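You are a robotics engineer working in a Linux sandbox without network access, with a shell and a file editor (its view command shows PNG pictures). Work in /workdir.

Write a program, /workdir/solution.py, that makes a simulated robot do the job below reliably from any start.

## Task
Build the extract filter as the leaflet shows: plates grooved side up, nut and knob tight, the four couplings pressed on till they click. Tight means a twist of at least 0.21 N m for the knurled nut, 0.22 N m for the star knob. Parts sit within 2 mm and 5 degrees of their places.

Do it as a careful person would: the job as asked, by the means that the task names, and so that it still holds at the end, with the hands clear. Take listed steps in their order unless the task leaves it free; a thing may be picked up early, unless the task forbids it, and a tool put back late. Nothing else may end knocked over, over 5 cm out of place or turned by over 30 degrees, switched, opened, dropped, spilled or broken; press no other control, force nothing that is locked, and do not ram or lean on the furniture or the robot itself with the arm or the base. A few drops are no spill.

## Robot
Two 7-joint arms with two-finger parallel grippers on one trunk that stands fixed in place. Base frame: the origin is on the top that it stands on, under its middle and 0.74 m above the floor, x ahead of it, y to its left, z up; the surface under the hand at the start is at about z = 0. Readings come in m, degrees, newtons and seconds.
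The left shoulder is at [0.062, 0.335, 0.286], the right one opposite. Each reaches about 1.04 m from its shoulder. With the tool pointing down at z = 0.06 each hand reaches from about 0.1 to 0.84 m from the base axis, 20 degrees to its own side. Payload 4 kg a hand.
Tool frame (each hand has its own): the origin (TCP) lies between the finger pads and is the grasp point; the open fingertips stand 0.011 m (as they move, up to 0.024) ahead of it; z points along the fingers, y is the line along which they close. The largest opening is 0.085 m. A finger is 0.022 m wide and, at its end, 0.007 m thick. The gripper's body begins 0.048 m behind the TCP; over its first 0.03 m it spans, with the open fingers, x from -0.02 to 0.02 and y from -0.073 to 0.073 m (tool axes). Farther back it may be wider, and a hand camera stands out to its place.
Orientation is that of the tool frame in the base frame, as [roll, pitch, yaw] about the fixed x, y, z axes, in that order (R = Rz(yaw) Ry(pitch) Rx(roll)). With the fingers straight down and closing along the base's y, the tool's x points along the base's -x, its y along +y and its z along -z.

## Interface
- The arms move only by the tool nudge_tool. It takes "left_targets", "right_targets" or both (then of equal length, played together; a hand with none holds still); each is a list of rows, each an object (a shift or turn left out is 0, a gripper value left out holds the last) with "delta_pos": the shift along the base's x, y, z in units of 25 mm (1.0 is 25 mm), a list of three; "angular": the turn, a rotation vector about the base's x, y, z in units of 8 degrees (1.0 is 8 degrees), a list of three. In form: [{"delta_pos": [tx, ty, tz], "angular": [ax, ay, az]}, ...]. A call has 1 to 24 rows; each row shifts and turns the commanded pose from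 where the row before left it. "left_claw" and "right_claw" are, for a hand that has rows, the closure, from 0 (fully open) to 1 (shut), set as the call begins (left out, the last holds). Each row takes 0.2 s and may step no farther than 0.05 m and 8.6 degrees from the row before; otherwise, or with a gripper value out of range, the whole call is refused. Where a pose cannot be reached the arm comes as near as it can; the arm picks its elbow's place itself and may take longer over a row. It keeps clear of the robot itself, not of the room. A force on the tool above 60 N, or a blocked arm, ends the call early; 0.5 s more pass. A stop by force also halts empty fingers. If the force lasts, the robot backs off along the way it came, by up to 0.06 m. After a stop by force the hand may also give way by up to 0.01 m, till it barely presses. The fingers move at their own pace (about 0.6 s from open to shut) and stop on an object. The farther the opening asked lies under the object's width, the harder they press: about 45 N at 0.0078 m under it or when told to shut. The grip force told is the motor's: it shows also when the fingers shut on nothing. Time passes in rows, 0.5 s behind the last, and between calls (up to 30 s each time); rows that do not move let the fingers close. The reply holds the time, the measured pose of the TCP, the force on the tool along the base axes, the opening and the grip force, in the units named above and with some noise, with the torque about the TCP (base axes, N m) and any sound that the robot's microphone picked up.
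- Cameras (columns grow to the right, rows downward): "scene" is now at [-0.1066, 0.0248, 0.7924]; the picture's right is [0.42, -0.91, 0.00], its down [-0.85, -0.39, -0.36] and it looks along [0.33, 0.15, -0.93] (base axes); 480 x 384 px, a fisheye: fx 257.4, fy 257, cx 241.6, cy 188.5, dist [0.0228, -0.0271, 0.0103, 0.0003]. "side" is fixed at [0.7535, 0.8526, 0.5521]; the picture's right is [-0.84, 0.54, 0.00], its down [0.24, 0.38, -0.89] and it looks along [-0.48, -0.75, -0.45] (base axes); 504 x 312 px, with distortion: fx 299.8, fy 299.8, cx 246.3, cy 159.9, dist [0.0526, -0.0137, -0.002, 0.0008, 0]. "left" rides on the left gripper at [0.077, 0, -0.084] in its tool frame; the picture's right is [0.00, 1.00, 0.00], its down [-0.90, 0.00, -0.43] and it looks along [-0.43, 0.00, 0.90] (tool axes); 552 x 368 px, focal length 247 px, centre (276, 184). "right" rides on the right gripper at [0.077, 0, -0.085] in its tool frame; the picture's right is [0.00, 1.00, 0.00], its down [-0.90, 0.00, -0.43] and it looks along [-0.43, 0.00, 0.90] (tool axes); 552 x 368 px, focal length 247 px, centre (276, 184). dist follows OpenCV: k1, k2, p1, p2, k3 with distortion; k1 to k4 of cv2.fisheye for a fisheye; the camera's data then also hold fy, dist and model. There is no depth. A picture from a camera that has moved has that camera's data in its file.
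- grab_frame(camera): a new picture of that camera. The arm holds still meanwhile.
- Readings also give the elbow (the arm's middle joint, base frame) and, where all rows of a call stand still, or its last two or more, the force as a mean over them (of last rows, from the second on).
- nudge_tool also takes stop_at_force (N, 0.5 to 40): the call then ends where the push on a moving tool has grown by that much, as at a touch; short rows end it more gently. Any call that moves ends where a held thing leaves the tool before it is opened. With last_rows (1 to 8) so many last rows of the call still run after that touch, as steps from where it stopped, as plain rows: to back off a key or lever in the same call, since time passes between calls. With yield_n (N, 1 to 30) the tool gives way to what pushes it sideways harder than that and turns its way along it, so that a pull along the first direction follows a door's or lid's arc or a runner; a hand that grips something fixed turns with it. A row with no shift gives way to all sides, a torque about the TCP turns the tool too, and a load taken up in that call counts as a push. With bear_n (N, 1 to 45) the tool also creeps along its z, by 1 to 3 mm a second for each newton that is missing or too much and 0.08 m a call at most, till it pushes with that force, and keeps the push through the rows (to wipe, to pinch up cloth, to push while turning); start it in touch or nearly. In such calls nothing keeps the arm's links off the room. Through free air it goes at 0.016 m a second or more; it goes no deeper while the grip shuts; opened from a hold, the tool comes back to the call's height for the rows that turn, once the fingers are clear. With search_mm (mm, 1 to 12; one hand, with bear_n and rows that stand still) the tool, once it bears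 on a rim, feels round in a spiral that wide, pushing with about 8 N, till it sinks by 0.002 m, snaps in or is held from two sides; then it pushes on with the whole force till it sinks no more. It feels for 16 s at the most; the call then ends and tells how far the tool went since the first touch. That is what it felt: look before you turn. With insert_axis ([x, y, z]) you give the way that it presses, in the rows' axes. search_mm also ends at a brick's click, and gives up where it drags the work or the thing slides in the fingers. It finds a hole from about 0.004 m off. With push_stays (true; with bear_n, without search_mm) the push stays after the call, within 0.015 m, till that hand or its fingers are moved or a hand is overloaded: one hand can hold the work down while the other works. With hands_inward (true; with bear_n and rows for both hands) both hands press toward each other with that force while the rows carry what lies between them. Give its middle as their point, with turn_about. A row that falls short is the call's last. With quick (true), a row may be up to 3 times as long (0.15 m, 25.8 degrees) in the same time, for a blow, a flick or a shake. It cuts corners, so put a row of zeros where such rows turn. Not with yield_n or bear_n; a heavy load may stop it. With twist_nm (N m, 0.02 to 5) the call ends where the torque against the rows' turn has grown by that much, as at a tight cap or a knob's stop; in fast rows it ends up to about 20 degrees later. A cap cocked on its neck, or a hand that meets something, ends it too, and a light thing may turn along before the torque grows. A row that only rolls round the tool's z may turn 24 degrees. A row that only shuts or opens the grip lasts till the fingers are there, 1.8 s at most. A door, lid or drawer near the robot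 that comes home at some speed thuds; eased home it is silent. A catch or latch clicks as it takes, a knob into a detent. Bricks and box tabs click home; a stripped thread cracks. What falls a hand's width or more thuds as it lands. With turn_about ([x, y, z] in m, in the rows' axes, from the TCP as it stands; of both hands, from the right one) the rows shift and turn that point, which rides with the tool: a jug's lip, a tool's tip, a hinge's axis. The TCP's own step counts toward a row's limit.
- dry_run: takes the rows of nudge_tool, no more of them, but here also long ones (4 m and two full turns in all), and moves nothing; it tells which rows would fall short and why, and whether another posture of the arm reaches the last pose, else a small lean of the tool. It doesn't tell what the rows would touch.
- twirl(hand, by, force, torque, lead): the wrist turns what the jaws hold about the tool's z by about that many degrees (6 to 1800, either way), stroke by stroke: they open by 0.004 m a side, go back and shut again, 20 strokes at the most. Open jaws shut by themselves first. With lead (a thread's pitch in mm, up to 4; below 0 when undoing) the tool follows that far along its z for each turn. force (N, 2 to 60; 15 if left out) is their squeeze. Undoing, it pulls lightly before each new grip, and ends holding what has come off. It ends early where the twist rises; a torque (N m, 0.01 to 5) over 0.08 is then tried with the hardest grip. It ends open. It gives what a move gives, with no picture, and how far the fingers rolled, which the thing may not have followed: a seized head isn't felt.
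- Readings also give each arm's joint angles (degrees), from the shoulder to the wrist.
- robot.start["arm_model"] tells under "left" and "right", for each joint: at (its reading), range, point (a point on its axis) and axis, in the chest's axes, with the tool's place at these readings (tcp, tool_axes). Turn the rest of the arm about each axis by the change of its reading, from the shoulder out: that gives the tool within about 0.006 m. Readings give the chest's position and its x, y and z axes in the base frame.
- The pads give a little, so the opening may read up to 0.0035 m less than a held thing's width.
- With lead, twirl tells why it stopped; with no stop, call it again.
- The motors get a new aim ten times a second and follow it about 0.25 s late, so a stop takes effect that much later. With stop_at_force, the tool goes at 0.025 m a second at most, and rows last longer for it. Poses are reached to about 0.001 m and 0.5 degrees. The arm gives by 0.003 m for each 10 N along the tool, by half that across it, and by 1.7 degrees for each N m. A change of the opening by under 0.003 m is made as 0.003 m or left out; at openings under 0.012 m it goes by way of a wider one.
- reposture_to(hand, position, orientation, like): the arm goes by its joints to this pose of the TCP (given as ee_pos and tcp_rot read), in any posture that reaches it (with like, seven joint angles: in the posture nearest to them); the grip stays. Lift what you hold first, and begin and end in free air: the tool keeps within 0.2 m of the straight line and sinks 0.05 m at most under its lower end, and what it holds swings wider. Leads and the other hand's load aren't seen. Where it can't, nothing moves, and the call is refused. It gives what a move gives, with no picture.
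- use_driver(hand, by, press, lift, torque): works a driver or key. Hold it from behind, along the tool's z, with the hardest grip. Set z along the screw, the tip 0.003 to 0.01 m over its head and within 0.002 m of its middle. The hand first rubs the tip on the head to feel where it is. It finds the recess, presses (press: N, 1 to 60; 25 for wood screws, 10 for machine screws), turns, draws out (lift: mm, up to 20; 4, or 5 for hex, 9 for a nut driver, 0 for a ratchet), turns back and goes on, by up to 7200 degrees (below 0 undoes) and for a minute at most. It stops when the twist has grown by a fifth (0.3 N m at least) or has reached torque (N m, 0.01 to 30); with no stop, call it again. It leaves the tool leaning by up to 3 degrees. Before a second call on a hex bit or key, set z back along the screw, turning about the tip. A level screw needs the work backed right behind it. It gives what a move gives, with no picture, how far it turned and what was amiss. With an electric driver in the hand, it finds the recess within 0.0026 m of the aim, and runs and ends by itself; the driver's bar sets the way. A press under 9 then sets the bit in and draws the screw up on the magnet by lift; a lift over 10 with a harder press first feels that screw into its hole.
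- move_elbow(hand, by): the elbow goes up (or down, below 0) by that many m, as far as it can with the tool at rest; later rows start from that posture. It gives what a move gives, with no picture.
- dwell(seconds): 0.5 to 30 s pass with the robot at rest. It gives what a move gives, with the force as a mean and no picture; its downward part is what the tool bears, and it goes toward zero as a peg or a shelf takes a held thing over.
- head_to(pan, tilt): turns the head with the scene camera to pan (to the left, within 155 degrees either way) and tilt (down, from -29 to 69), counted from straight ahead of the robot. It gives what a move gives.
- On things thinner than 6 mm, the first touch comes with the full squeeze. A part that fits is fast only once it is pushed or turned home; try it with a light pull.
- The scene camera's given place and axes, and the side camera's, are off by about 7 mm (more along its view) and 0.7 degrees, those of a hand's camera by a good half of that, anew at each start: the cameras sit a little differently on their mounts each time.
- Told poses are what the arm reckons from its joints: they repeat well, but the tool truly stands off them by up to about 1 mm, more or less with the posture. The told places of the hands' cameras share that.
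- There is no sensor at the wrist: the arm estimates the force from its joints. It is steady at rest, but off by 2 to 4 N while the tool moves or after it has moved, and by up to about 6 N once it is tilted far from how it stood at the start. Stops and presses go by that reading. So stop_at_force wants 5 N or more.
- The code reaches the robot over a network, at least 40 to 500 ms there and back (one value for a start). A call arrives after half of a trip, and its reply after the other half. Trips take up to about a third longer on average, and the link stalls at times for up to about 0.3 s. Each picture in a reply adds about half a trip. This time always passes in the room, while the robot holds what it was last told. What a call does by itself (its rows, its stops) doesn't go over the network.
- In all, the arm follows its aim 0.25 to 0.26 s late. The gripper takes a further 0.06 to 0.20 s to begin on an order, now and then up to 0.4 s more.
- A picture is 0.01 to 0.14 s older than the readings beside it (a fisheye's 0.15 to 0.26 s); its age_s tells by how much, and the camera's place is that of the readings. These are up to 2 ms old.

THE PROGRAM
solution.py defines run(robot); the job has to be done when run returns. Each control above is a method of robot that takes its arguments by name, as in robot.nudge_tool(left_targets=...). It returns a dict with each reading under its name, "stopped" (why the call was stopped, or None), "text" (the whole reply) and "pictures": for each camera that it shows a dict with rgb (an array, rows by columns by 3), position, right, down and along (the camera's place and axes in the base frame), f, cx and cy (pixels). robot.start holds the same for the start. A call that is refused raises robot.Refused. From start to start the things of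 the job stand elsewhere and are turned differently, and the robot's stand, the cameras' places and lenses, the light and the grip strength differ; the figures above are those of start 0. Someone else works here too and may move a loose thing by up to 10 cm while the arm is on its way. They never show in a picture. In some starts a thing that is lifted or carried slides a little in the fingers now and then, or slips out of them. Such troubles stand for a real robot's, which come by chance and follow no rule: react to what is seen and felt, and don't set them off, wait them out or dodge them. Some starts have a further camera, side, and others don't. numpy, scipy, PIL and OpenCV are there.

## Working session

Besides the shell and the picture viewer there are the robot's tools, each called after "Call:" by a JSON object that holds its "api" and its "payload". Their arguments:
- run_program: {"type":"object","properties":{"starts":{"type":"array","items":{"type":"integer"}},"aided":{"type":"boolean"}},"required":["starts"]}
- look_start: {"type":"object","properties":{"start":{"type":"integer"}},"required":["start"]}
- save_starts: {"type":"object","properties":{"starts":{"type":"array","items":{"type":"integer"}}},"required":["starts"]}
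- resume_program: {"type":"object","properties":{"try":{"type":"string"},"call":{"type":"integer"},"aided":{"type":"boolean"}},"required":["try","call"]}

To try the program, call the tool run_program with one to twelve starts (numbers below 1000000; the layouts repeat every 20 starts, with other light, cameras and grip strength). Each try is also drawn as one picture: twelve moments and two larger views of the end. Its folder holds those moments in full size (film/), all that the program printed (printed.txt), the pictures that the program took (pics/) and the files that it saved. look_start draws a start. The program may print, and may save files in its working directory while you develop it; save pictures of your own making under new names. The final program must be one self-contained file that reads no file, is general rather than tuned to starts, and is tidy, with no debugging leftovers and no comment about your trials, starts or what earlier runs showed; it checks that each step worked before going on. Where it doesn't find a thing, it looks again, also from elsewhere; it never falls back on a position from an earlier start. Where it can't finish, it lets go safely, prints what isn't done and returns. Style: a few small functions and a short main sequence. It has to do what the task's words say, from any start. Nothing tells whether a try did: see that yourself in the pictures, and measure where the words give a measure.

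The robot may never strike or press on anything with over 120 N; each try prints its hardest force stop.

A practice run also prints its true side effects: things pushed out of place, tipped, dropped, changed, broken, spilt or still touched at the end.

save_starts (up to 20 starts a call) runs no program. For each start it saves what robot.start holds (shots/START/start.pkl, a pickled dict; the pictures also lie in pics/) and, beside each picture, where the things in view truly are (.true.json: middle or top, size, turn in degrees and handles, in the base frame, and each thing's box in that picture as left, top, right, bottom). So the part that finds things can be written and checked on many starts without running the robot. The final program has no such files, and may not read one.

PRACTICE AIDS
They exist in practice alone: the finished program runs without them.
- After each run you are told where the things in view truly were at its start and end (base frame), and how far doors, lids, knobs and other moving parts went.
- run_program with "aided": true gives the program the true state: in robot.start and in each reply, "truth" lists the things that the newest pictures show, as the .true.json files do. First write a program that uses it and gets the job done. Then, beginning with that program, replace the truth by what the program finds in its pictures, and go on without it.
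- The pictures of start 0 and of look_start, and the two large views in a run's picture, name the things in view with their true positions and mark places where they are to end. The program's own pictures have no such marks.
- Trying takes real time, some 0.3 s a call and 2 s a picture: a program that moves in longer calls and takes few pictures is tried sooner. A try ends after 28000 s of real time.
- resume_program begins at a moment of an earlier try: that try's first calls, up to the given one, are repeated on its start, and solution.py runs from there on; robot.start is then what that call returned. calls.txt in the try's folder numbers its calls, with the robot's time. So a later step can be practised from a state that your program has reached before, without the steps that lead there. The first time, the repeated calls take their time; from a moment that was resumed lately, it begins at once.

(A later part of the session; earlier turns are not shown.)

```bash
cd /workdir; cat src/a_head.py src/b_vision.py
```

```text
"""Builds the extract filter: stacks plates and pads, closes the bell and presses on the couplings.

Lengths are in metres and angles in degrees.
"""
import itertools
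from contextlib import suppress
from copy import copy
from dataclasses import dataclass, field, replace

import cv2
import numpy as np
from scipy.ndimage import map_coordinates, maximum_filter1d
from scipy.optimize import least_squares
from scipy.spatial.transform import Rotation

X, Y, UP = np.eye(3)
CIRCLE = np.array([[np.cos(a), np.sin(a)] for a in np.linspace(0, 2 * np.pi, 48, endpoint=False)])


class Setback(Exception):
    """A step did not work."""


def require(condition, complaint):
    if not condition:
        raise Setback(complaint)


def heading(angle):
    return np.array([np.cos(np.radians(angle)), np.sin(np.radians(angle)), 0])


def bearing(direction):
    return np.degrees(np.arctan2(direction[1], direction[0]))


def at_height(point, height):
    return np.array([point[0], point[1], height])


def turn(axes, angles):
    return Rotation.from_euler(axes, angles, degrees=True).as_matrix()


def facing(yaw, tilt):
    """Tool axes of a hand that points down; tilt > 0 leans it to the yaw's side, camera uppermost."""
    return turn("ZY", [yaw, tilt + 180])


def angle_between(axes, other):
    return np.degrees(Rotation.from_matrix(axes @ other.T).magnitude())


# ---------------------------------------------------------------- the kit

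@dataclass(frozen=True)
class Kind:
    name: str
    colour: str
    circles: tuple       # (radius, height) of the circles whose outline shows that colour
    height: float = 0
    width: float = 0     # across the grip
    tips: float = 0      # how far above its foot the fingertips take it
    leans: tuple = (0,)  # tilts of the hand with which it can be put in its place, the best first
    tilts: tuple = (0, 15, -15, 30, -30, -35, 40, -40, 50, 55, 60)  # those with which it can be taken
    yaws: tuple = tuple(range(-180, 180, 10))                       # likewise, from the way its axis points
    lies: bool = False
    soft: bool = False


GREEN = Kind("green plate", "green", ((0.029, 0), (0.029, 0.01)), 0.01, 0.058, 0.0015, (50, 60))
ORANGE = replace(GREEN, name="orange plate", colour="orange")
PAD = Kind("filter pad", "pale", ((0.029, 0), (0.029, 0.004)), 0.0038, 0.058, -0.004, (50, 60))
STRAY_PAD = replace(PAD, name="stray filter pad", tips=0.0005, leans=(0, 15, -15, 30), tilts=(0, 15, -15, 30))
DISC = Kind("pressure disc", "grey", ((0.029, 0.01),), 0.01, 0.058, 0.0015, (50, 60))
NUT = Kind("knurled nut", "brass", ((0.016, 0), (0.016, 0.014)), 0.014, 0.032, 0.002)
BELL = Kind("bell", "dark", ((0.0365, 0.1075), (0.0365, 0.116)), 0.135, 0.028, 0.121, (15, 0, 30))
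WASHER = Kind("sealing washer", "red", ((0.011, 0), (0.011, 0.008)), 0.008, 0.022, 0.0015, (30, 15, 40, 50), soft=True)
KNOB = Kind("star knob", "dark", ((0.01, 0), (0.0183, 0.0145), (0.018, 0.022)), 0.025, 0.037, 0.004)
GAUGE = Kind("gauge", "pale", ((0.0218, 0.041),), 0.043, 0.044, 0.028, (15, 30, -15, 40))
CAP = Kind("drain cap", "dark", ((0.0107, 0), (0.0107, 0.0225)), 0.024, 0.022, 0.008, (15, 30, -15, 40))
RED_TAIL = Kind("red tail", "red", ((0.011, 0), (0.011, 0.024)), 0.048, 0.022, 0.017, (50, 55, 60, -30, -35, -40),
                yaws=(0, 180), lies=True)
BLUE_TAIL = replace(RED_TAIL, name="blue tail", colour="blue")
BY_BARB = {"width": 0.009, "tips": 0.038, "tilts": (0,)}  # other grips on a tail, good only for moving it
BY_ENDS = {"width": 0.048, "tips": 0.024, "tilts": (0, 30, -30, 40, -40, 50, -50), "yaws": (90, -90)}
FINGERTIPS = Kind("shut fingertips", "dark", ((0, 0),))

STACK = [GREEN, PAD, ORANGE, PAD, GREEN, PAD, ORANGE, PAD, GREEN, PAD, DISC]
PORTS = {GAUGE: 0.075, CAP: -0.075, RED_TAIL: 0.125, BLUE_TAIL: -0.125}  # along the base, from the rod
KIT = STACK + [NUT, BELL, WASHER, KNOB] + list(PORTS)
KINDS = {kind.name: kind for kind in KIT + [STRAY_PAD]}

SEAL = Kind("seal of the base", "red", ((0.038, 0.028),))
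IN_MARK = Kind("red mark of the base", "red", ((0.011, 0.028), (0.011, 0.031)))
OUT_MARK = replace(IN_MARK, name="blue mark of the base", colour="blue")
MARKS = {SEAL: 0, IN_MARK: PORTS[RED_TAIL], OUT_MARK: PORTS[BLUE_TAIL]}

TRAY_TOP, PEG_SEAT, PEG_TOP = 0.0055, 0.017, 0.026
BASE_TOP, PORT_SEAT, STACK_SEAT, SPIGOT_TOP, SHOULDER, ROD_TIP = 0.028, 0.032, 0.036, 0.044, 0.125, 0.179


@dataclass(eq=False)
class Part:
    kind: Kind
    foot: np.ndarray  # middle of the face that goes downward on the filter
    axis: np.ndarray = field(default_factory=UP.copy)
    match: float = 0  # how well the picture showed it

    def points(self):
        across = np.linalg.svd(self.axis[None])[2][1:]
        return np.vstack([self.foot + height * self.axis + radius * CIRCLE @ across
                          for radius, height in self.kind.circles])

    def middle(self):
        return self.foot + self.axis * np.mean([height for _, height in self.kind.circles])

    def upright(self):
        return self.axis[2] > 0.99

    def radius(self):
        return max(radius for radius, _ in self.kind.circles)

    def moved(self, shift):
        return replace(self, foot=self.foot + shift)

    def turned(self, axes, pivot=0):
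        return replace(self, foot=pivot + axes @ (self.foot - pivot), axis=axes @ self.axis)

    def bottom(self):
        circles = self.kind.circles + ((self.kind.circles[0][0], 0),)
        return self.foot[2] + min(height * self.axis[2] - radius * np.hypot(*self.axis[:2]) for radius, height in circles)


def apart(part, other):
    return np.linalg.norm(part.middle()[:2] - other.middle()[:2])




# ---------------------------------------------------------------- seeing

class Picture:
    """A picture of a hand's camera."""

    def __init__(self, shot, hand):
        self.hand, self.rgb, self.scores = hand, shot["rgb"], None
        self.focal, self.centre = shot["f"], np.array([shot["cx"], shot["cy"]])
        self.told_position = np.array(shot["position"])
        self.told_axes = Rotation.from_matrix(np.array([shot["right"], shot["down"], shot["along"]]).T).as_matrix()

    def pose(self):
        mount = self.hand.mount
        return (self.told_position + self.told_axes @ mount[:3],
                self.told_axes @ Rotation.from_rotvec(mount[3:]).as_matrix())

    def project(self, points):
        position, axes = self.pose()
        local = (points - position) @ axes
        return local[..., :2] / np.maximum(local[..., 2:], 1e-3) * self.focal + self.centre

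    def locate(self, pixel, height):
        position, axes = self.pose()
        ray = axes @ np.append(pixel - self.centre, self.focal)
        return position + ray * (height - position[2]) / ray[2]

    def score(self, colour):
        """Above zero where the picture has that colour; the table's brown sets the white balance."""
        if self.scores is None:
            smooth = cv2.GaussianBlur(self.rgb.astype(np.float32), (0, 0), 0.7)
            red, light, blue = np.log((smooth + 8) / (self.hand.table_colour + 8)).astype(np.float32).transpose(2, 0, 1)
            warm, pink = red - blue + 0.3, red + blue - 2 * light - 0.02
            tint = np.interp(light, [-0.7, -0.2, 0.25, 1.25], [0.24, 0.16, 0.16, 0.56])
            plain = np.minimum(tint - abs(warm), 0.2 - abs(pink))
            glare = (smooth[..., 1] - self.hand.table_colour[1]) / (255 - self.hand.table_colour[1]) - 0.75
            self.scores = {
                "table": np.min([0.16 - abs(warm - 0.33), 0.09 - abs(pink), light + 0.9, 0.4 - light], axis=0),
                "green": np.minimum(-0.27 - pink, -0.6 * pink - warm),
                "orange": np.min([warm - 0.51, 0.2 * warm - pink, 0.4 * warm + pink], axis=0),
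                "brass": np.maximum(np.min([-0.22 - pink, -0.4 * warm - pink, warm + 0.4 * pink], axis=0), glare),
                "red": np.min([pink - 0.15, pink - 0.3 * warm, warm - 0.1], axis=0),
                "blue": np.minimum(-0.25 - warm, pink + 0.02),
                "tray": np.minimum(-0.2 - warm, 0.02 - pink),
                "pale": np.minimum(plain, 0.4 * (light - 0.05)),
                "grey": np.minimum(plain, 0.4 * (light + 0.35)),
                "dark": np.maximum(np.minimum(plain, 0.4 * (0.15 - light)), 0.4 * (-1 - light)),
            }
            self.scores["ground"] = np.maximum(self.scores["table"], self.scores["tray"])
        return self.scores[colour]

    def sample(self, colour, pixels):
        """The colour's score at these pixels; NaN outside the picture."""
        return map_coordinates(self.score(colour), [pixels[..., 1], pixels[..., 0]], order=1, cval=np.nan)

    def outline(self, part):
        """The part's outermost pixel in each direction."""
        pixels = self.project(part.points())
        return pixels[(pixels @ CIRCLE.T).argmax(axis=0)]

    def area(self, part):
        return 1 + cv2.contourArea(self.outline(part).astype(np.float32))

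    def edges(self, part, reach):
        """Where the part's colour ends nearest to its outline, as extents in each direction; NaN where it doesn't."""
        outline, steps = self.outline(part), np.arange(-reach, reach + 0.1, 0.5)
        scores = self.sample(part.kind.colour, outline[:, None] + steps[:, None] * CIRCLE[:, None])
        inner, outer = scores[:, :-1], scores[:, 1:]
        ends = (inner > 0) & (outer <= 0)
        offsets = np.where(ends, steps[:-1] + 0.5 * inner / np.where(ends, inner - outer, 1), np.inf)
        nearest = offsets[np.arange(len(CIRCLE)), abs(offsets).argmin(axis=1)]
        return np.where(np.isfinite(nearest), (outline * CIRCLE).sum(axis=1) + nearest, np.nan)

    def misfit(self, part, edges):
        return (self.outline(part) * CIRCLE).sum(axis=1) - edges

    def pixels_per_metre(self, part):
        return self.focal / np.linalg.norm(part.middle() - self.pose()[0])


def fit(picture, part, reach=0.004, level=True):
    """Slides the part's outline onto the picture's edges, on its level or else across the line of sight."""
    scale = picture.pixels_per_metre(part)
    slides = np.linalg.svd([UP if level else part.middle() - picture.pose()[0]])[2][1:] / scale
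    for pixels in (max(3, reach * scale), 3):
        edges = picture.edges(part, pixels)
        found = np.isfinite(edges)
        if found.sum() < 10:
            return replace(part, match=0)
        *slide, swell = least_squares(lambda p: picture.misfit(part.moved(p[:2] @ slides), edges)[found] + p[2],
                                      np.zeros(3), loss="soft_l1", f_scale=0.3, xtol=1e-3, ftol=1e-3).x
        part = part.moved(slide @ slides)
    agreeing = abs(picture.misfit(part, edges) + np.clip(swell, -0.7, 0.7)) < 0.6 + 0.0012 * scale
    in_picture = np.isfinite(picture.sample(part.kind.colour, picture.outline(part) + 2 * CIRCLE))
    return replace(part, match=agreeing.sum() / max(in_picture.sum(), agreeing.sum(), 30))


def laid_out(picture, kind, middle):
    """The part whose middle lies there; a tail points where its barb hides a strip of the ground."""
    if not kind.lies:
        part = Part(kind, np.zeros(3))
        return part.moved(middle - part.middle())
    directions = np.array([heading(angle) for angle in range(0, 360, 5)])

    def hidden(aside):
        line = directions[:, None] * np.linspace(0.02, 0.034, 8)[:, None] + aside * np.cross(UP, directions)[:, None]
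        return np.nan_to_num(np.clip(0.25 - picture.sample("ground", picture.project(middle + line)) / 0.12, 0, 1)).mean(axis=1)

    strips = hidden(0) - (hidden(0.01) + hidden(-0.01)) / 2
    weights = np.clip(strips - 0.5 * strips.max(), 0, None) * (directions @ directions[strips.argmax()] > 0.8)
    axis = heading(bearing(weights @ directions))
    return Part(kind, middle - 0.012 * axis, axis, 0.4 + 0.7 * strips.max())


def patches(picture, colour, height):
    """The middle, taken to be at that height, and the area in pixels of each patch of that colour."""
    mask = (picture.score(colour) > 0).astype(np.uint8)
    cores = cv2.morphologyEx(mask, cv2.MORPH_OPEN, cv2.getStructuringElement(cv2.MORPH_ELLIPSE, (7, 7)))
    for contour in sum((cv2.findContours(blobs, cv2.RETR_EXTERNAL, cv2.CHAIN_APPROX_SIMPLE)[0] for blobs in (mask, cores)), ()):
        blob = cv2.moments(cv2.convexHull(contour))
        if blob["m00"] >= 25:
            middle = picture.locate(np.array([blob["m10"], blob["m01"]]) / blob["m00"], height)
            if np.linalg.norm(middle - picture.pose()[0]) < 0.75:
                yield middle, blob["m00"]


def spot(picture, kind, floor=0.0):
    """Things of that kind which the picture shows on this level."""
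    height = floor + (kind.width / 2 if kind.lies else Part(kind, np.zeros(3)).middle()[2])
    parts = []
    for middle, area in patches(picture, kind.colour, height):
        part = laid_out(picture, kind, middle)
        if 0.4 < area / picture.area(part) < 1.8:
            part = fit(picture, part)
            if kind.lies:
                laid = laid_out(picture, kind, part.middle())
                part = replace(laid, match=min(laid.match, fit(picture, laid).match))
            if part.match > 0.5 and all(apart(part, other) > 0.005 for other in parts):
                parts.append(part)
    return parts


def ground_share(picture, pixels, part):
    """The share of these pixels that show the table or the tray; for a pad on its peg, only the tray."""
    ground = picture.sample("tray" if part.kind is PAD else "ground", pixels)
    return (ground > -0.02).sum() / max(1, np.isfinite(ground).sum())


def stands_free(picture, part):
    """Whether the ground shows around the part, as it doesn't around a drawing."""
    around = picture.outline(part) + (2 + 0.006 * picture.pixels_per_metre(part)) * CIRCLE
    return ground_share(picture, around, part) > 0.4


def is_there(picture, part):
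    """Whether the picture shows the part's outline, or at least something that hides the ground within it."""
    outline = picture.outline(part)
    within = outline + 0.35 * (outline.mean(axis=0) - outline)
    seen = fit(picture, part, 0.006, level=False)
    return seen.match > 0.3 and apart(seen, part) < 0.004 or ground_share(picture, within, part) < 0.2


def gather(pictures, wanted, known=(), pegs=()):
    """The wanted parts: first those that are where they were known to be, then those that the pictures agree about."""
    def near(part, others):
        return [other for other in others
                if other.kind is part.kind and apart(other, part) < 0.012 and other.axis @ part.axis > 0.95]

    def support(part):
        return (bool(near(part, known)), part.kind is PAD, part.kind is not STRAY_PAD,
                sum(other.match**3 for other in near(part, sightings)) + part.match)

    kinds = dict.fromkeys(wanted + [STRAY_PAD] * (PAD in wanted))
    sightings = [part for picture in pictures for kind in kinds for part in spot(picture, kind, PEG_SEAT * (kind is PAD))
                 if stands_free(picture, part) and (kind is not PAD or not pegs or near(part, pegs))]
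    parts, missing = [], list(wanted)
    for part in sorted(sightings, key=support, reverse=True):
        kind = PAD if part.kind is STRAY_PAD else part.kind
        if kind in missing and all(apart(part, other) > max(part.radius(), other.radius()) for other in parts):
            parts.append(part)
            missing.remove(kind)
    return parts


def settle(pictures, part):
    """Shifts and turns the part till its outline agrees with all these pictures."""
    def posed(change):
        return part.turned(Rotation.from_rotvec(0.1 * change[3:]).as_matrix(), part.middle()).moved(0.002 * change[:3])

    def misfits(change):
        trial = posed(change)
        afloat = trial.bottom() - np.clip(trial.bottom(), 0, TRAY_TOP)
        return np.concatenate([[2000 * afloat], 0.1 * change] + [np.nan_to_num(picture.misfit(trial, edges))
                                                                 for picture, edges in zip(pictures, views)])

    for reach in (10, 6, 3):
        views = [picture.edges(part, reach) for picture in pictures]
        part = posed(least_squares(misfits, np.zeros(6), loss="soft_l1", f_scale=0.5, xtol=0.01, ftol=0.01).x)
    agreement = [np.nansum(np.exp(-picture.misfit(part, picture.edges(part, 3))**2)) / len(CIRCLE) for picture in pictures]
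    return replace(part, match=np.sum(np.square(agreement)))


def find_fallen(pictures, kind, others):
    """The disc, however it leans, that best explains a patch of its colour where none of the other parts is."""
    discs = []
    for picture in pictures:
        for middle, area in patches(picture, kind.colour, 0.015):
            disc = laid_out(picture, STRAY_PAD if kind is PAD else kind, middle)
            if 0.3 < area / picture.area(disc) < 2.2 and stands_free(picture, disc):
                discs.append(settle(pictures, disc))
    return max((disc for disc in discs if disc.match > 0.5 and all(apart(disc, other) > 0.012 for other in others)),
               key=lambda disc: disc.match, default=None)


def table_colour(pictures):
    """The median colour of the ground in front of the robot."""
    ground = np.array([[x, y, 0] for x in np.arange(0, 0.45, 0.01) for y in np.arange(-0.4, 0.5, 0.01)])
    colours = []
    for picture in pictures:
        columns, rows = picture.project(ground).astype(int).T
        seen = (columns >= 0) & (columns < picture.rgb.shape[1]) & (rows >= 0) & (rows < picture.centre[1])
        colours.append(picture.rgb[rows[seen], columns[seen]])
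    return np.median(np.vstack(colours), axis=0)
```

```bash
cd /workdir; cat src/c_motion.py src/d_place.py
```

```text
# ---------------------------------------------------------------- moving

UPPER_ARM, FOREARM, WRIST = 0.4208, 0.3144, 0.3095
JOINT_LIMITS = np.array([175, 126, 175, 145, 175, 117, 175])
WIDEST, CLEARANCE, TOUCH = 0.085, 0.025, 7
STILL = {"delta_pos": [0, 0, 0]}


def tip_reach(opening):
    """How far the fingertips stand ahead of the TCP."""
    return np.sqrt(0.057**2 - (opening / 2 - 0.0055)**2) - 0.0324


def hand_spheres(opening):
    """Spheres (x, y, z, radius in the tool frame) that cover the gripper, its camera and the wrist."""
    y, z = opening / 2, tip_reach(opening)
    half = [(0.007, y + 0.004, z - 0.004, 0.0045), (-0.007, y + 0.004, z - 0.004, 0.0045),
            (0.005, y + 0.007, z - 0.015, 0.008), (-0.005, y + 0.007, z - 0.015, 0.008),
            (0, y + 0.006, z - 0.031, 0.012), (0, y + 0.014, z - 0.054, 0.018), (0, y / 2 + 0.036, -0.055, 0.016),
            (0, y / 4 + 0.048, -0.08, 0.015), (0, 0.015, -0.068, 0.022), (-0.042, 0.008, -0.098, 0.018),
            (-0.042, 0.008, -0.112, 0.016), (0.053, 0.028, -0.157, 0.021)]
    middle = [(0.082, 0, -0.097, 0.02), (0.055, 0, -0.108, 0.012), (0.053, 0, -0.157, 0.021), (0, 0, -0.11, 0.04),
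              (0, 0, -0.15, 0.042), (0, 0, -0.19, 0.046), (0, 0, -0.23, 0.048), (0, 0, -0.27, 0.052),
              (0, 0, -WRIST, 0.055)]
    return np.array(half + [(a, -b, c, radius) for a, b, c, radius in half] + middle)


def box(middle, top, radius=0, half=(0, 0), along=X):
    """An upright obstacle: a rectangle of these half sides, grown by the radius."""
    return [middle[0], middle[1], along[0], along[1], *half, radius, top]


def distances(boxes, spheres):
    """Gaps between each sphere (x, y, z, radius) and each box."""
    x, y, cos, sin, length, width, radius, top = np.array(boxes).T
    dx, dy, above = spheres[:, :1] - x, spheres[:, 1:2] - y, spheres[:, 2:3] - top

    def outside(a, b):
        return np.hypot(np.maximum(a, 0), np.maximum(b, 0)) + np.minimum(np.maximum(a, b), 0)

    beside = outside(abs(dx * cos + dy * sin) - length, abs(dy * cos - dx * sin) - width) - radius
    return outside(beside, above) - spheres[:, 3:]


class Hand:
    """One arm with its gripper and camera."""

    def __init__(self, robot, side):
        self.robot, self.side = robot, side
        self.mirror = 1 if side == "left" else -1
        self.shoulder = np.array([0.06, 0.33 * self.mirror, 0.286])
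        self.signs = np.array([-self.mirror, 1, self.mirror, 1, self.mirror, 1, self.mirror])
        self.mount = np.zeros(6)    # the camera's shift and turn from its told place
        self.table_colour = None    # as this camera shows it
        self.rod = None             # as this arm reckons it
        self.rod_axes = np.eye(3)   # the attitude in which it measured that
        self.load = None            # the held part, in the tool frame
        self.taken_with = None      # the attitude in which it was taken up
        self.sounds = ""
        self.read(robot.start)

    def read(self, reply):
        self.reply = reply
        self.position = np.array(reply[self.side + "_ee_pos"])
        self.axes = turn("xyz", reply[self.side + "_tcp_rot"])
        self.joints = np.array(reply[self.side + "_joint angles"])
        self.opening = reply[self.side + "_opening"]
        self.squeeze = reply[self.side + "_finger_force"]
        self.force = np.array(reply[self.side + "_contact_force"])
        self.sounds += str(reply.get("heard", ""))

    def look(self):
        return Picture(self.robot.grab_frame(camera=self.side)["pictures"][self.side], self)

    def held(self):
        return self.load.turned(self.axes).moved(self.position)

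    def hold(self, part):
        self.load = part.moved(-self.position).turned(self.axes.T)

    def forward(self, joints):
        """Tool position and axes at these joint angles."""
        angles = joints * self.signs
        upper = turn("ZY", angles[:2])
        fore = upper @ turn("ZY", angles[2:4])
        axes = fore @ turn("ZYZ", angles[4:] + [0, 0, 180])
        return self.shoulder + UPPER_ARM * upper[:, 2] + FOREARM * fore[:, 2] + WRIST * axes[:, 2], axes

    def posture(self, position, axes):
        """Joint angles with the elbow straight up, the degrees that they have to spare, and the forearm's direction."""
        x, y, z = position - WRIST * axes[:, 2] - self.shoulder
        bend = (x * x + y * y + z * z - UPPER_ARM**2 - FOREARM**2) / (2 * UPPER_ARM * FOREARM)
        elbow = np.arccos(np.clip(bend, -1, 1))
        lean = np.arctan2(np.hypot(x, y), z) - np.arctan2(FOREARM * np.sin(elbow), UPPER_ARM + FOREARM * bend)
        swing, lean, elbow = np.degrees([np.arctan2(y, x), lean, elbow])
        fore = turn("ZY", [swing, lean + elbow])
        w = fore.T @ axes
        wrist = np.degrees([np.arctan2(w[1, 2], w[0, 2]), np.arccos(np.clip(w[2, 2], -1, 1)), np.arctan2(-w[2, 1], w[2, 0])])
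        joints = np.array([swing, lean, 0, elbow, *wrist]) * self.signs
        spare = (JOINT_LIMITS - abs(joints)) * [0.5, 1, 1, 2, 0.3, 1, 0.5]
        return joints, min(*spare, elbow - 20, wrist[1] - 12, 95 + self.mirror * swing), fore[:, 2]

    def in_posture(self):
        """Whether the elbow and the wrist are bent about as planned."""
        return abs(self.posture(self.position, self.axes)[0] - self.joints)[3:6].max() < 90

    def ease(self, position, axes, opening, boxes):
        """Above zero if the hand can come down to this pose: the lesser of spare degrees and half millimetres of room."""
        heights = np.linspace(position[2], max(0.22, position[2] + 0.08), 3)
        joints, spares, (fore, *_) = zip(*(self.posture(at_height(position, height), axes) for height in heights))
        spare = min(*spares, 90 - np.ptp(joints, axis=0).max())
        spheres = hand_spheres(opening)
        spheres[:, :3] = position + spheres[:, :3] @ axes.T
        arm = [[*position - WRIST * axes[:, 2] - back * fore, 0.055] for back in np.linspace(0, FOREARM, 6)[1:]]
        room = 2000 * min(distances(boxes, np.vstack([spheres, arm])).min(), 0.04)
        return min(spare, room) + 0.03 * max(spare, room)

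    def play(self, rows, **options):
        """Runs rows; tells whether they ran to their end."""
        for first in range(0, len(rows), 24):
            self.read(self.robot.nudge_tool(**{self.side + "_targets": rows[first:first + 24]}, **options))
            self.check_grip()
            if self.reply["stopped"]:
                return False
        return True

    def check_grip(self):
        if self.load and (abs(self.opening - self.load.kind.width) > 0.006 or "left the tool" in str(self.reply["stopped"])):
            name, self.load = self.load.kind.name, None
            raise Setback(f"the {name} is not in the fingers")

    def rows(self, poses, step=0.045):
        """Rows that lead from the present pose through these."""
        rows = []
        for (position, axes), (next_position, next_axes) in zip([(self.position, self.axes)] + poses, poses):
            shift = next_position - position
            spin = Rotation.from_matrix(next_axes @ axes.T).as_rotvec(degrees=True)
            count = int(max(np.linalg.norm(shift) / step, np.linalg.norm(spin) / 8.4)) + 1
            rows += [{"delta_pos": list(shift / count / 0.025), "angular": list(spin / count / 8)}] * count
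        return rows

    def follow(self, poses, step=0.045, **options):
        """Moves through these poses; tells whether the tool got to the last."""
        position, axes = poses[-1]
        return (all(self.play(self.rows(poses[first:first + 14], step), **options) for first in range(0, len(poses), 14))
                and np.linalg.norm(self.position - position) < 0.005 and angle_between(self.axes, axes) < 3)

    def move(self, position, axes=None, **options):
        return self.follow([(position, self.axes if axes is None else axes)], **options)

    def rise(self, height):
        return self.move(self.position + height * UP)

    def carry(self, foot, step=0.045):
        """Brings the held part's foot there; tells whether it touched nothing on the way."""
        shift = foot - self.held().foot
        shift[:2] -= np.clip(shift[:2] / 2, -0.0005, 0.0005)  # the arm's own scatter is only half made up for
        return self.move(self.position + shift, step=step, stop_at_force=TOUCH)

    def feel(self, force):
        """Presses the held part down, feeling round for the way on."""
        self.play([STILL] * 2, bear_n=force, search_mm=3, insert_axis=[0, 0, -1])

    def open(self, width):
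        self.play([STILL], **{self.side + "_claw": float(np.clip(1 - width / WIDEST, 0, 1))})

    def clear_height(self, position, axes, boxes):
        """The least height over this place at which the hand and its load keep clear of the table and the low boxes."""
        spheres = hand_spheres(self.opening)
        if self.load:
            heights = np.linspace(0, self.load.kind.height, 4)
            spheres = np.vstack([spheres] + [[*self.load.foot + h * self.load.axis, self.load.radius()] for h in heights])
        low = np.vstack([boxes[boxes[:, -1] < 0.3], box((0, 0), 0, radius=2)])
        offsets, reach = spheres[:, :3] @ axes.T, spheres[:, 3:] + CLEARANCE
        beside = distances(low, np.array([[*(position + offset)[:2], -1, 0] for offset in offsets])).clip(0)
        return (low[:, -1] + np.sqrt((reach**2 - beside**2).clip(0)) - offsets[:, 2:])[beside < reach].max()

    def route(self, position, axes, boxes, pull):
        """Poses that swing over the boxes to this one or above it, drawn that far toward the shoulder on the way."""
        goal = self.posture(position, axes)[0]
        shares = np.sin(np.linspace(0, np.pi / 2, int(abs(goal - self.joints).max() / 5) + 4))[:, None]**2
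        path, attitudes = map(np.array, zip(*map(self.forward, self.joints + shares * (goal - self.joints))))
        path += (1 - shares) * (self.position - path[0]) + shares * (position - path[-1])
        path += pull * np.sin(np.pi * shares) * [heading(bearing(self.shoulder - point)) for point in path]
        attitudes[0], attitudes[-1] = self.axes, axes
        heights = np.maximum(maximum_filter1d([self.clear_height(*pose, boxes) for pose in zip(path, attitudes)], 3),
                             self.position[2] + shares[:, 0] * (position[2] - self.position[2]))
        path[:, 2] = np.minimum(np.maximum.accumulate(heights), np.maximum.accumulate(heights[::-1])[::-1])
        return list(zip(path, attitudes))

    def travel(self, position, axes, boxes):
        """Takes the easiest route to this pose and comes down to it, feeling its way where the room is tight."""
        def merit(route):
            eases = np.minimum(8, [self.ease(*pose, self.opening, boxes) for pose in route])
            return eases.min() + eases.mean() - 5 * max(point[2] for point, _ in route)

        route = max((self.route(position, axes, boxes, pull) for pull in (0, 0.06, 0.12, 0.2, -0.08, -0.16)), key=merit)
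        above = route[-1][0]
        if self.in_posture() and not self.follow(route) and np.linalg.norm(self.position - above) < 0.05:
            self.move(above, axes)
        if np.linalg.norm(self.position - above) > 0.02 or not self.in_posture():
            self.reposture(above, axes)
        if above[2] > position[2] or np.linalg.norm(self.position - position) > 0.005:
            require(self.move(position, axes, stop_at_force=2 * TOUCH), f"the {self.side} hand did not reach its place")

    def reposture(self, position, axes):
        """Takes the planned posture by the joints, well above this pose, and comes down to it."""
        self.move(at_height(self.position, max(0.33, self.position[2])))
        high = at_height(position, max(0.3, position[2] + 0.03))
        with suppress(self.robot.Refused):
            self.read(self.robot.reposture_to(hand=self.side, position=list(high), like=list(self.posture(high, axes)[0]),
                                              orientation=list(Rotation.from_matrix(axes).as_euler("xyz", degrees=True))))
        require(np.linalg.norm((self.position - position)[:2]) < 0.05 and self.in_posture(),
                f"the {self.side} arm found no way to its place")
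        self.move(position, axes)

# ---------------------------------------------------------------- the workplace

STATIONS = [((0.36, 0.52), (0.38, 0.32), (0.3, 0.12)), ((0.22, 0.5), (0.5, 0.45), (0.46, 0.2), (0.26, 0.2), (0.36, 0.02))]
CELL = 0.005
GRID = np.stack(np.meshgrid(np.arange(-0.2, 0.9, CELL), np.arange(-0.8, 0.8, CELL), 0, indexing="ij"), axis=-1)[:, :, 0]


def part_box(part):
    if part.upright() or not part.kind.lies:
        return box(part.foot, 2 * part.foot[2] - part.bottom() + part.kind.height, part.radius())
    half = part.kind.height / 2
    return box(part.foot + half * part.axis, 2 * part.radius(), half=(half, part.radius()), along=part.axis)


def beneath(boxes, part):
    return distances(boxes, np.array([[*part.middle()[:2], -1, 0]]))[0] < 0


def plan_view(pictures, colour):
    """The cells of the grid on the table's plane that any picture shows in that colour."""
    return np.any([np.nan_to_num(picture.sample(colour, picture.project(GRID))) > 0 for picture in pictures], axis=0)


def bench_boxes(bare, rod):
    """The higher bench that overhangs the table's right edge, with the things on it."""
    xs, ys = GRID[:, 0, 0], GRID[0, :, 1]
    shares = bare[(xs > 0.15) & (xs < rod[0] + 0.38)].mean(axis=0)
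    edge = ys[(np.gradient(shares) > 0.1) & (ys < rod[1] - 0.5)].max(initial=ys[0]) + 0.036
    return [box((0.3, edge - 0.5), 0.17, half=(1, 0.5)), box((0.3, edge - 0.53), 0.27, half=(1, 0.5))]


def leaflet_boxes(bare, rod):
    """Steps that cover the leaflet, which leans back from where it hides the table behind the base."""
    def rim(margin):
        return ([(-margin, side, 0) for side in np.linspace(-0.2, 0.2, 21)]
                + [(depth, side * (0.21 + margin), 0) for depth in (0.01, 0.02, 0.03, 0.04) for side in (-1, 1)])

    places = GRID[(abs(GRID[..., 0] - rod[0] - 0.2) < 0.1) & (abs(GRID[..., 1] - rod[1]) < 0.15)]
    ways = []
    for angle in range(-16, 17, 2):
        cells = np.rint((places[:, None] + np.array(rim(0.008) + rim(-0.008)) @ turn("Z", angle).T - GRID[0, 0]) / CELL)
        around, within = np.split(bare[cells[..., 0].astype(int), cells[..., 1].astype(int)], 2, axis=1)
        contrast = around.mean(axis=1) - within.mean(axis=1)
        ways.append((contrast.max(), places[contrast > contrast.max() - 0.01].mean(axis=0), heading(angle)))
    contrast, foot, back = max(ways, key=lambda way: way[0])
    require(contrast > 0.4, "the leaflet is not to be seen")
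    return [box(foot + back * (depth + 0.16) / 2, 1.75 * depth + 0.025, half=((0.16 - depth) / 2 + 0.003, 0.216), along=back)
            for depth in np.linspace(0, 0.14, 11)]


def base_boxes(rod, along):
    """The block, the rod, the spigots and the feet."""
    return ([box(rod, BASE_TOP, half=(0.142, 0.043), along=along), box(rod, ROD_TIP, 0.005)]
            + [box(rod + port * along, SPIGOT_TOP, 0.005) for port in PORTS.values()]
            + [box(rod + foot * along, 0.012, half=(0.013, 0.06), along=along) for foot in (-0.093, 0.093)])


def tray_boxes(blue):
    blue = cv2.morphologyEx(blue.astype(np.uint8), cv2.MORPH_OPEN, np.ones((3, 3)))
    boxes = []
    for contour in cv2.findContours(blue, cv2.RETR_EXTERNAL, cv2.CHAIN_APPROX_SIMPLE)[0]:
        if cv2.contourArea(contour) > 400:
            middle, sides, angle = cv2.minAreaRect(GRID[contour[:, 0, 1], contour[:, 0, 0], :2].astype(np.float32))
            boxes.append(box(middle, TRAY_TOP, half=np.array(sides) / 2, along=heading(angle)))
    return boxes


def find_base(pictures):
    """Where the rod stands, and the way along the base to its red mark."""
    seals = [part for picture in pictures for part in spot(picture, SEAL)]
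    marks = [part for picture in pictures for part in spot(picture, IN_MARK) + spot(picture, OUT_MARK)]
    for seal in sorted(seals, key=lambda part: -part.match):
        ways = [(mark.foot - seal.foot) / MARKS[mark.kind] for mark in marks if abs(apart(mark, seal) - 0.125) < 0.008]
        if len(ways) > 1:
            return seal.foot, heading(bearing(np.median(ways, axis=0)))
    raise Setback("the base is not to be seen")


def calibrate(hand, pictures, rod, along):
    """Sets the camera's mount so that all these pictures agree about the base; gives the base's direction."""
    def mark(kind, change):
        return Part(kind, rod + [*change[:2], 0] + MARKS[kind] * heading(bearing(along) + np.degrees(change[2])))

    fits = [(picture, fit(picture, mark(kind, np.zeros(3)), 0.01)) for picture in pictures for kind in MARKS]
    views = [(picture, part.kind, picture.edges(part, 3)) for picture, part in fits if part.match > 0.6]
    require(len(views) > 5, f"the {hand.side} camera saw too little of the base")
    spread = np.array([0.0025] * 3 + [0.005] * 3 + [0.01, 0.01, 0.03])

    def misfits(unknowns):
        hand.mount, change = np.split(unknowns[:9] * spread, [6])
        swell = dict(zip(MARKS, unknowns[9:]))
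        return np.concatenate([0.7 * unknowns] + [np.nan_to_num(picture.misfit(mark(kind, change), edges) + swell[kind])
                                                  for picture, kind, edges in views])

    best = least_squares(misfits, np.zeros(12), loss="soft_l1", f_scale=0.7, xtol=1e-4, ftol=1e-4).x[:9] * spread
    hand.mount = best[:6]
    return heading(bearing(along) + np.degrees(best[8]))


class Table:
    """The two hands and what they know of the things on the table."""

    def __init__(self, robot):
        self.hands = [Hand(robot, "left"), Hand(robot, "right")]
        self.rod = self.along = None
        self.furniture, self.fixed = [], []  # boxes for what is only in the way, and for what parts stand on
        self.loose, self.pegs, self.to_do = [], [], list(KIT)
        self.failed = []                     # hands and attitudes that have been tried on the present part
        self.surveys = 0

    def boxes(self, hand, part=None):
        """What is in this hand's way, but for the part and what it stands on."""
        arms = [box(other.shoulder, 0.36 if other is hand else 0.8, 0.05 if other is hand else 0.07) for other in self.hands]
        things = np.array(self.fixed + [part_box(other) for other in self.loose] + [box((0, 0), 1, 0.06)] + arms)
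        return np.vstack([things[~beneath(things, part)] if part else things, *self.furniture])

    def park(self, hand):
        position = np.array([0.34, 0.56 * hand.mirror, 0.4])
        if np.linalg.norm(hand.position - position) > 0.02:
            hand.travel(position, facing(90 * hand.mirror, 12), self.boxes(hand))

    def go(self, hand, position, axes):
        for other in self.hands:
            if other is not hand:
                self.park(other)
        hand.travel(position, axes, self.boxes(hand))

    def look_from(self, hand, position, axes):
        self.go(hand, position, axes)
        return hand.look()

    def sweep(self):
        """Pictures of the whole table, from other places than the last time."""
        self.surveys += 1
        pictures = []
        for hand in self.hands:
            own = [self.look_from(hand, np.array([x, y * hand.mirror, 0.38]), facing(90 * hand.mirror, 12))
                   for x, y in STATIONS[(self.surveys - 1) % 2]]
            if hand.table_colour is None:
                hand.table_colour = table_colour(own)
            pictures += own
        return pictures

    def survey(self):
        """Finds the loose parts anew; gives the disc that is due if it has come to lean on something."""
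        pictures, known, due = self.sweep(), self.loose, self.to_do[0]
        self.loose = gather(pictures, self.to_do, known, self.pegs)
        for part in self.loose:
            if part.kind is not PAD and TRAY_TOP in np.array(self.fixed)[beneath(self.fixed, part), -1]:
                part.foot[2] += TRAY_TOP
        stayed = [part for part in self.loose if any(apart(part, old) < 0.004 for old in known)]
        if due in STACK and sum(due.name in part.kind.name for part in stayed) < self.to_do.count(due):
            disc = find_fallen(pictures, due, stayed)
            if disc and not disc.upright():
                self.loose = [part for part in self.loose if part in stayed or apart(part, disc) > disc.radius()]
                return replace(disc, kind=replace(due, yaws=(0, 20, -20, 180, 160, -160)))
        return None

    def take_stock(self, pictures):
        """Maps the furniture, the base, the tray with its pegs and the loose parts."""
        bare = plan_view(pictures, "table")
        self.furniture = bench_boxes(bare, self.rod) + leaflet_boxes(bare, self.rod)
        self.loose = gather(pictures, self.to_do)
        self.fixed = base_boxes(self.rod, self.along) + tray_boxes(plan_view(pictures, "tray"))
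        self.pegs = [part for part in self.loose if part.kind is PAD]
        self.fixed += [box(peg.foot, PEG_TOP, 0.011) for peg in self.pegs]

    def get_bearings(self):
        """Finds the base, calibrates both cameras on it and maps the table."""
        pictures = self.sweep()
        self.rod, self.along = find_base(pictures)
        self.take_stock(pictures)
        if len(self.loose) < len(KIT):
            pictures += self.sweep()
            self.take_stock(pictures)
        self.along = heading(bearing(sum(self.sight_rod(hand, pictures) for hand in self.hands[::-1])))
        self.take_stock(pictures)

    def sight_rod(self, hand, pictures):
        """Calibrates the camera and measures the rod in the attitude in which this hand will stack."""
        plate = Part(GREEN, at_height(self.rod, STACK_SEAT))
        hand.rod_axes = placing(self, hand, plate, 50)[1]
        position, yaw = grip_position(plate, hand.rod_axes), bearing(hand.rod_axes[:, 0])
        views = [(at_height(self.rod, 0.23), facing(yaw + side, 0)) for side in (90, -90)]
        views = [view for view in views + [(at_height(position, 0.3), hand.rod_axes)]
                 if hand.ease(*view, WIDEST, self.boxes(hand)) > 0] + [(at_height(position, 0.22), hand.rod_axes)]
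        close = [self.look_from(hand, *view) for view in views]
        require(hand.move(at_height(position, SHOULDER + 0.02), hand.rod_axes, stop_at_force=TOUCH), "the rod is in the way")
        close.append(hand.look())
        hand.rise(0.08)
        along = calibrate(hand, [picture for picture in pictures if picture.hand is hand] + close, self.rod, self.along)
        seal = fit(close[-1], Part(SEAL, self.rod), 0.01)
        require(seal.match > 0.5, "the seal is not to be seen")
        hand.rod = seal.foot
        return along
```

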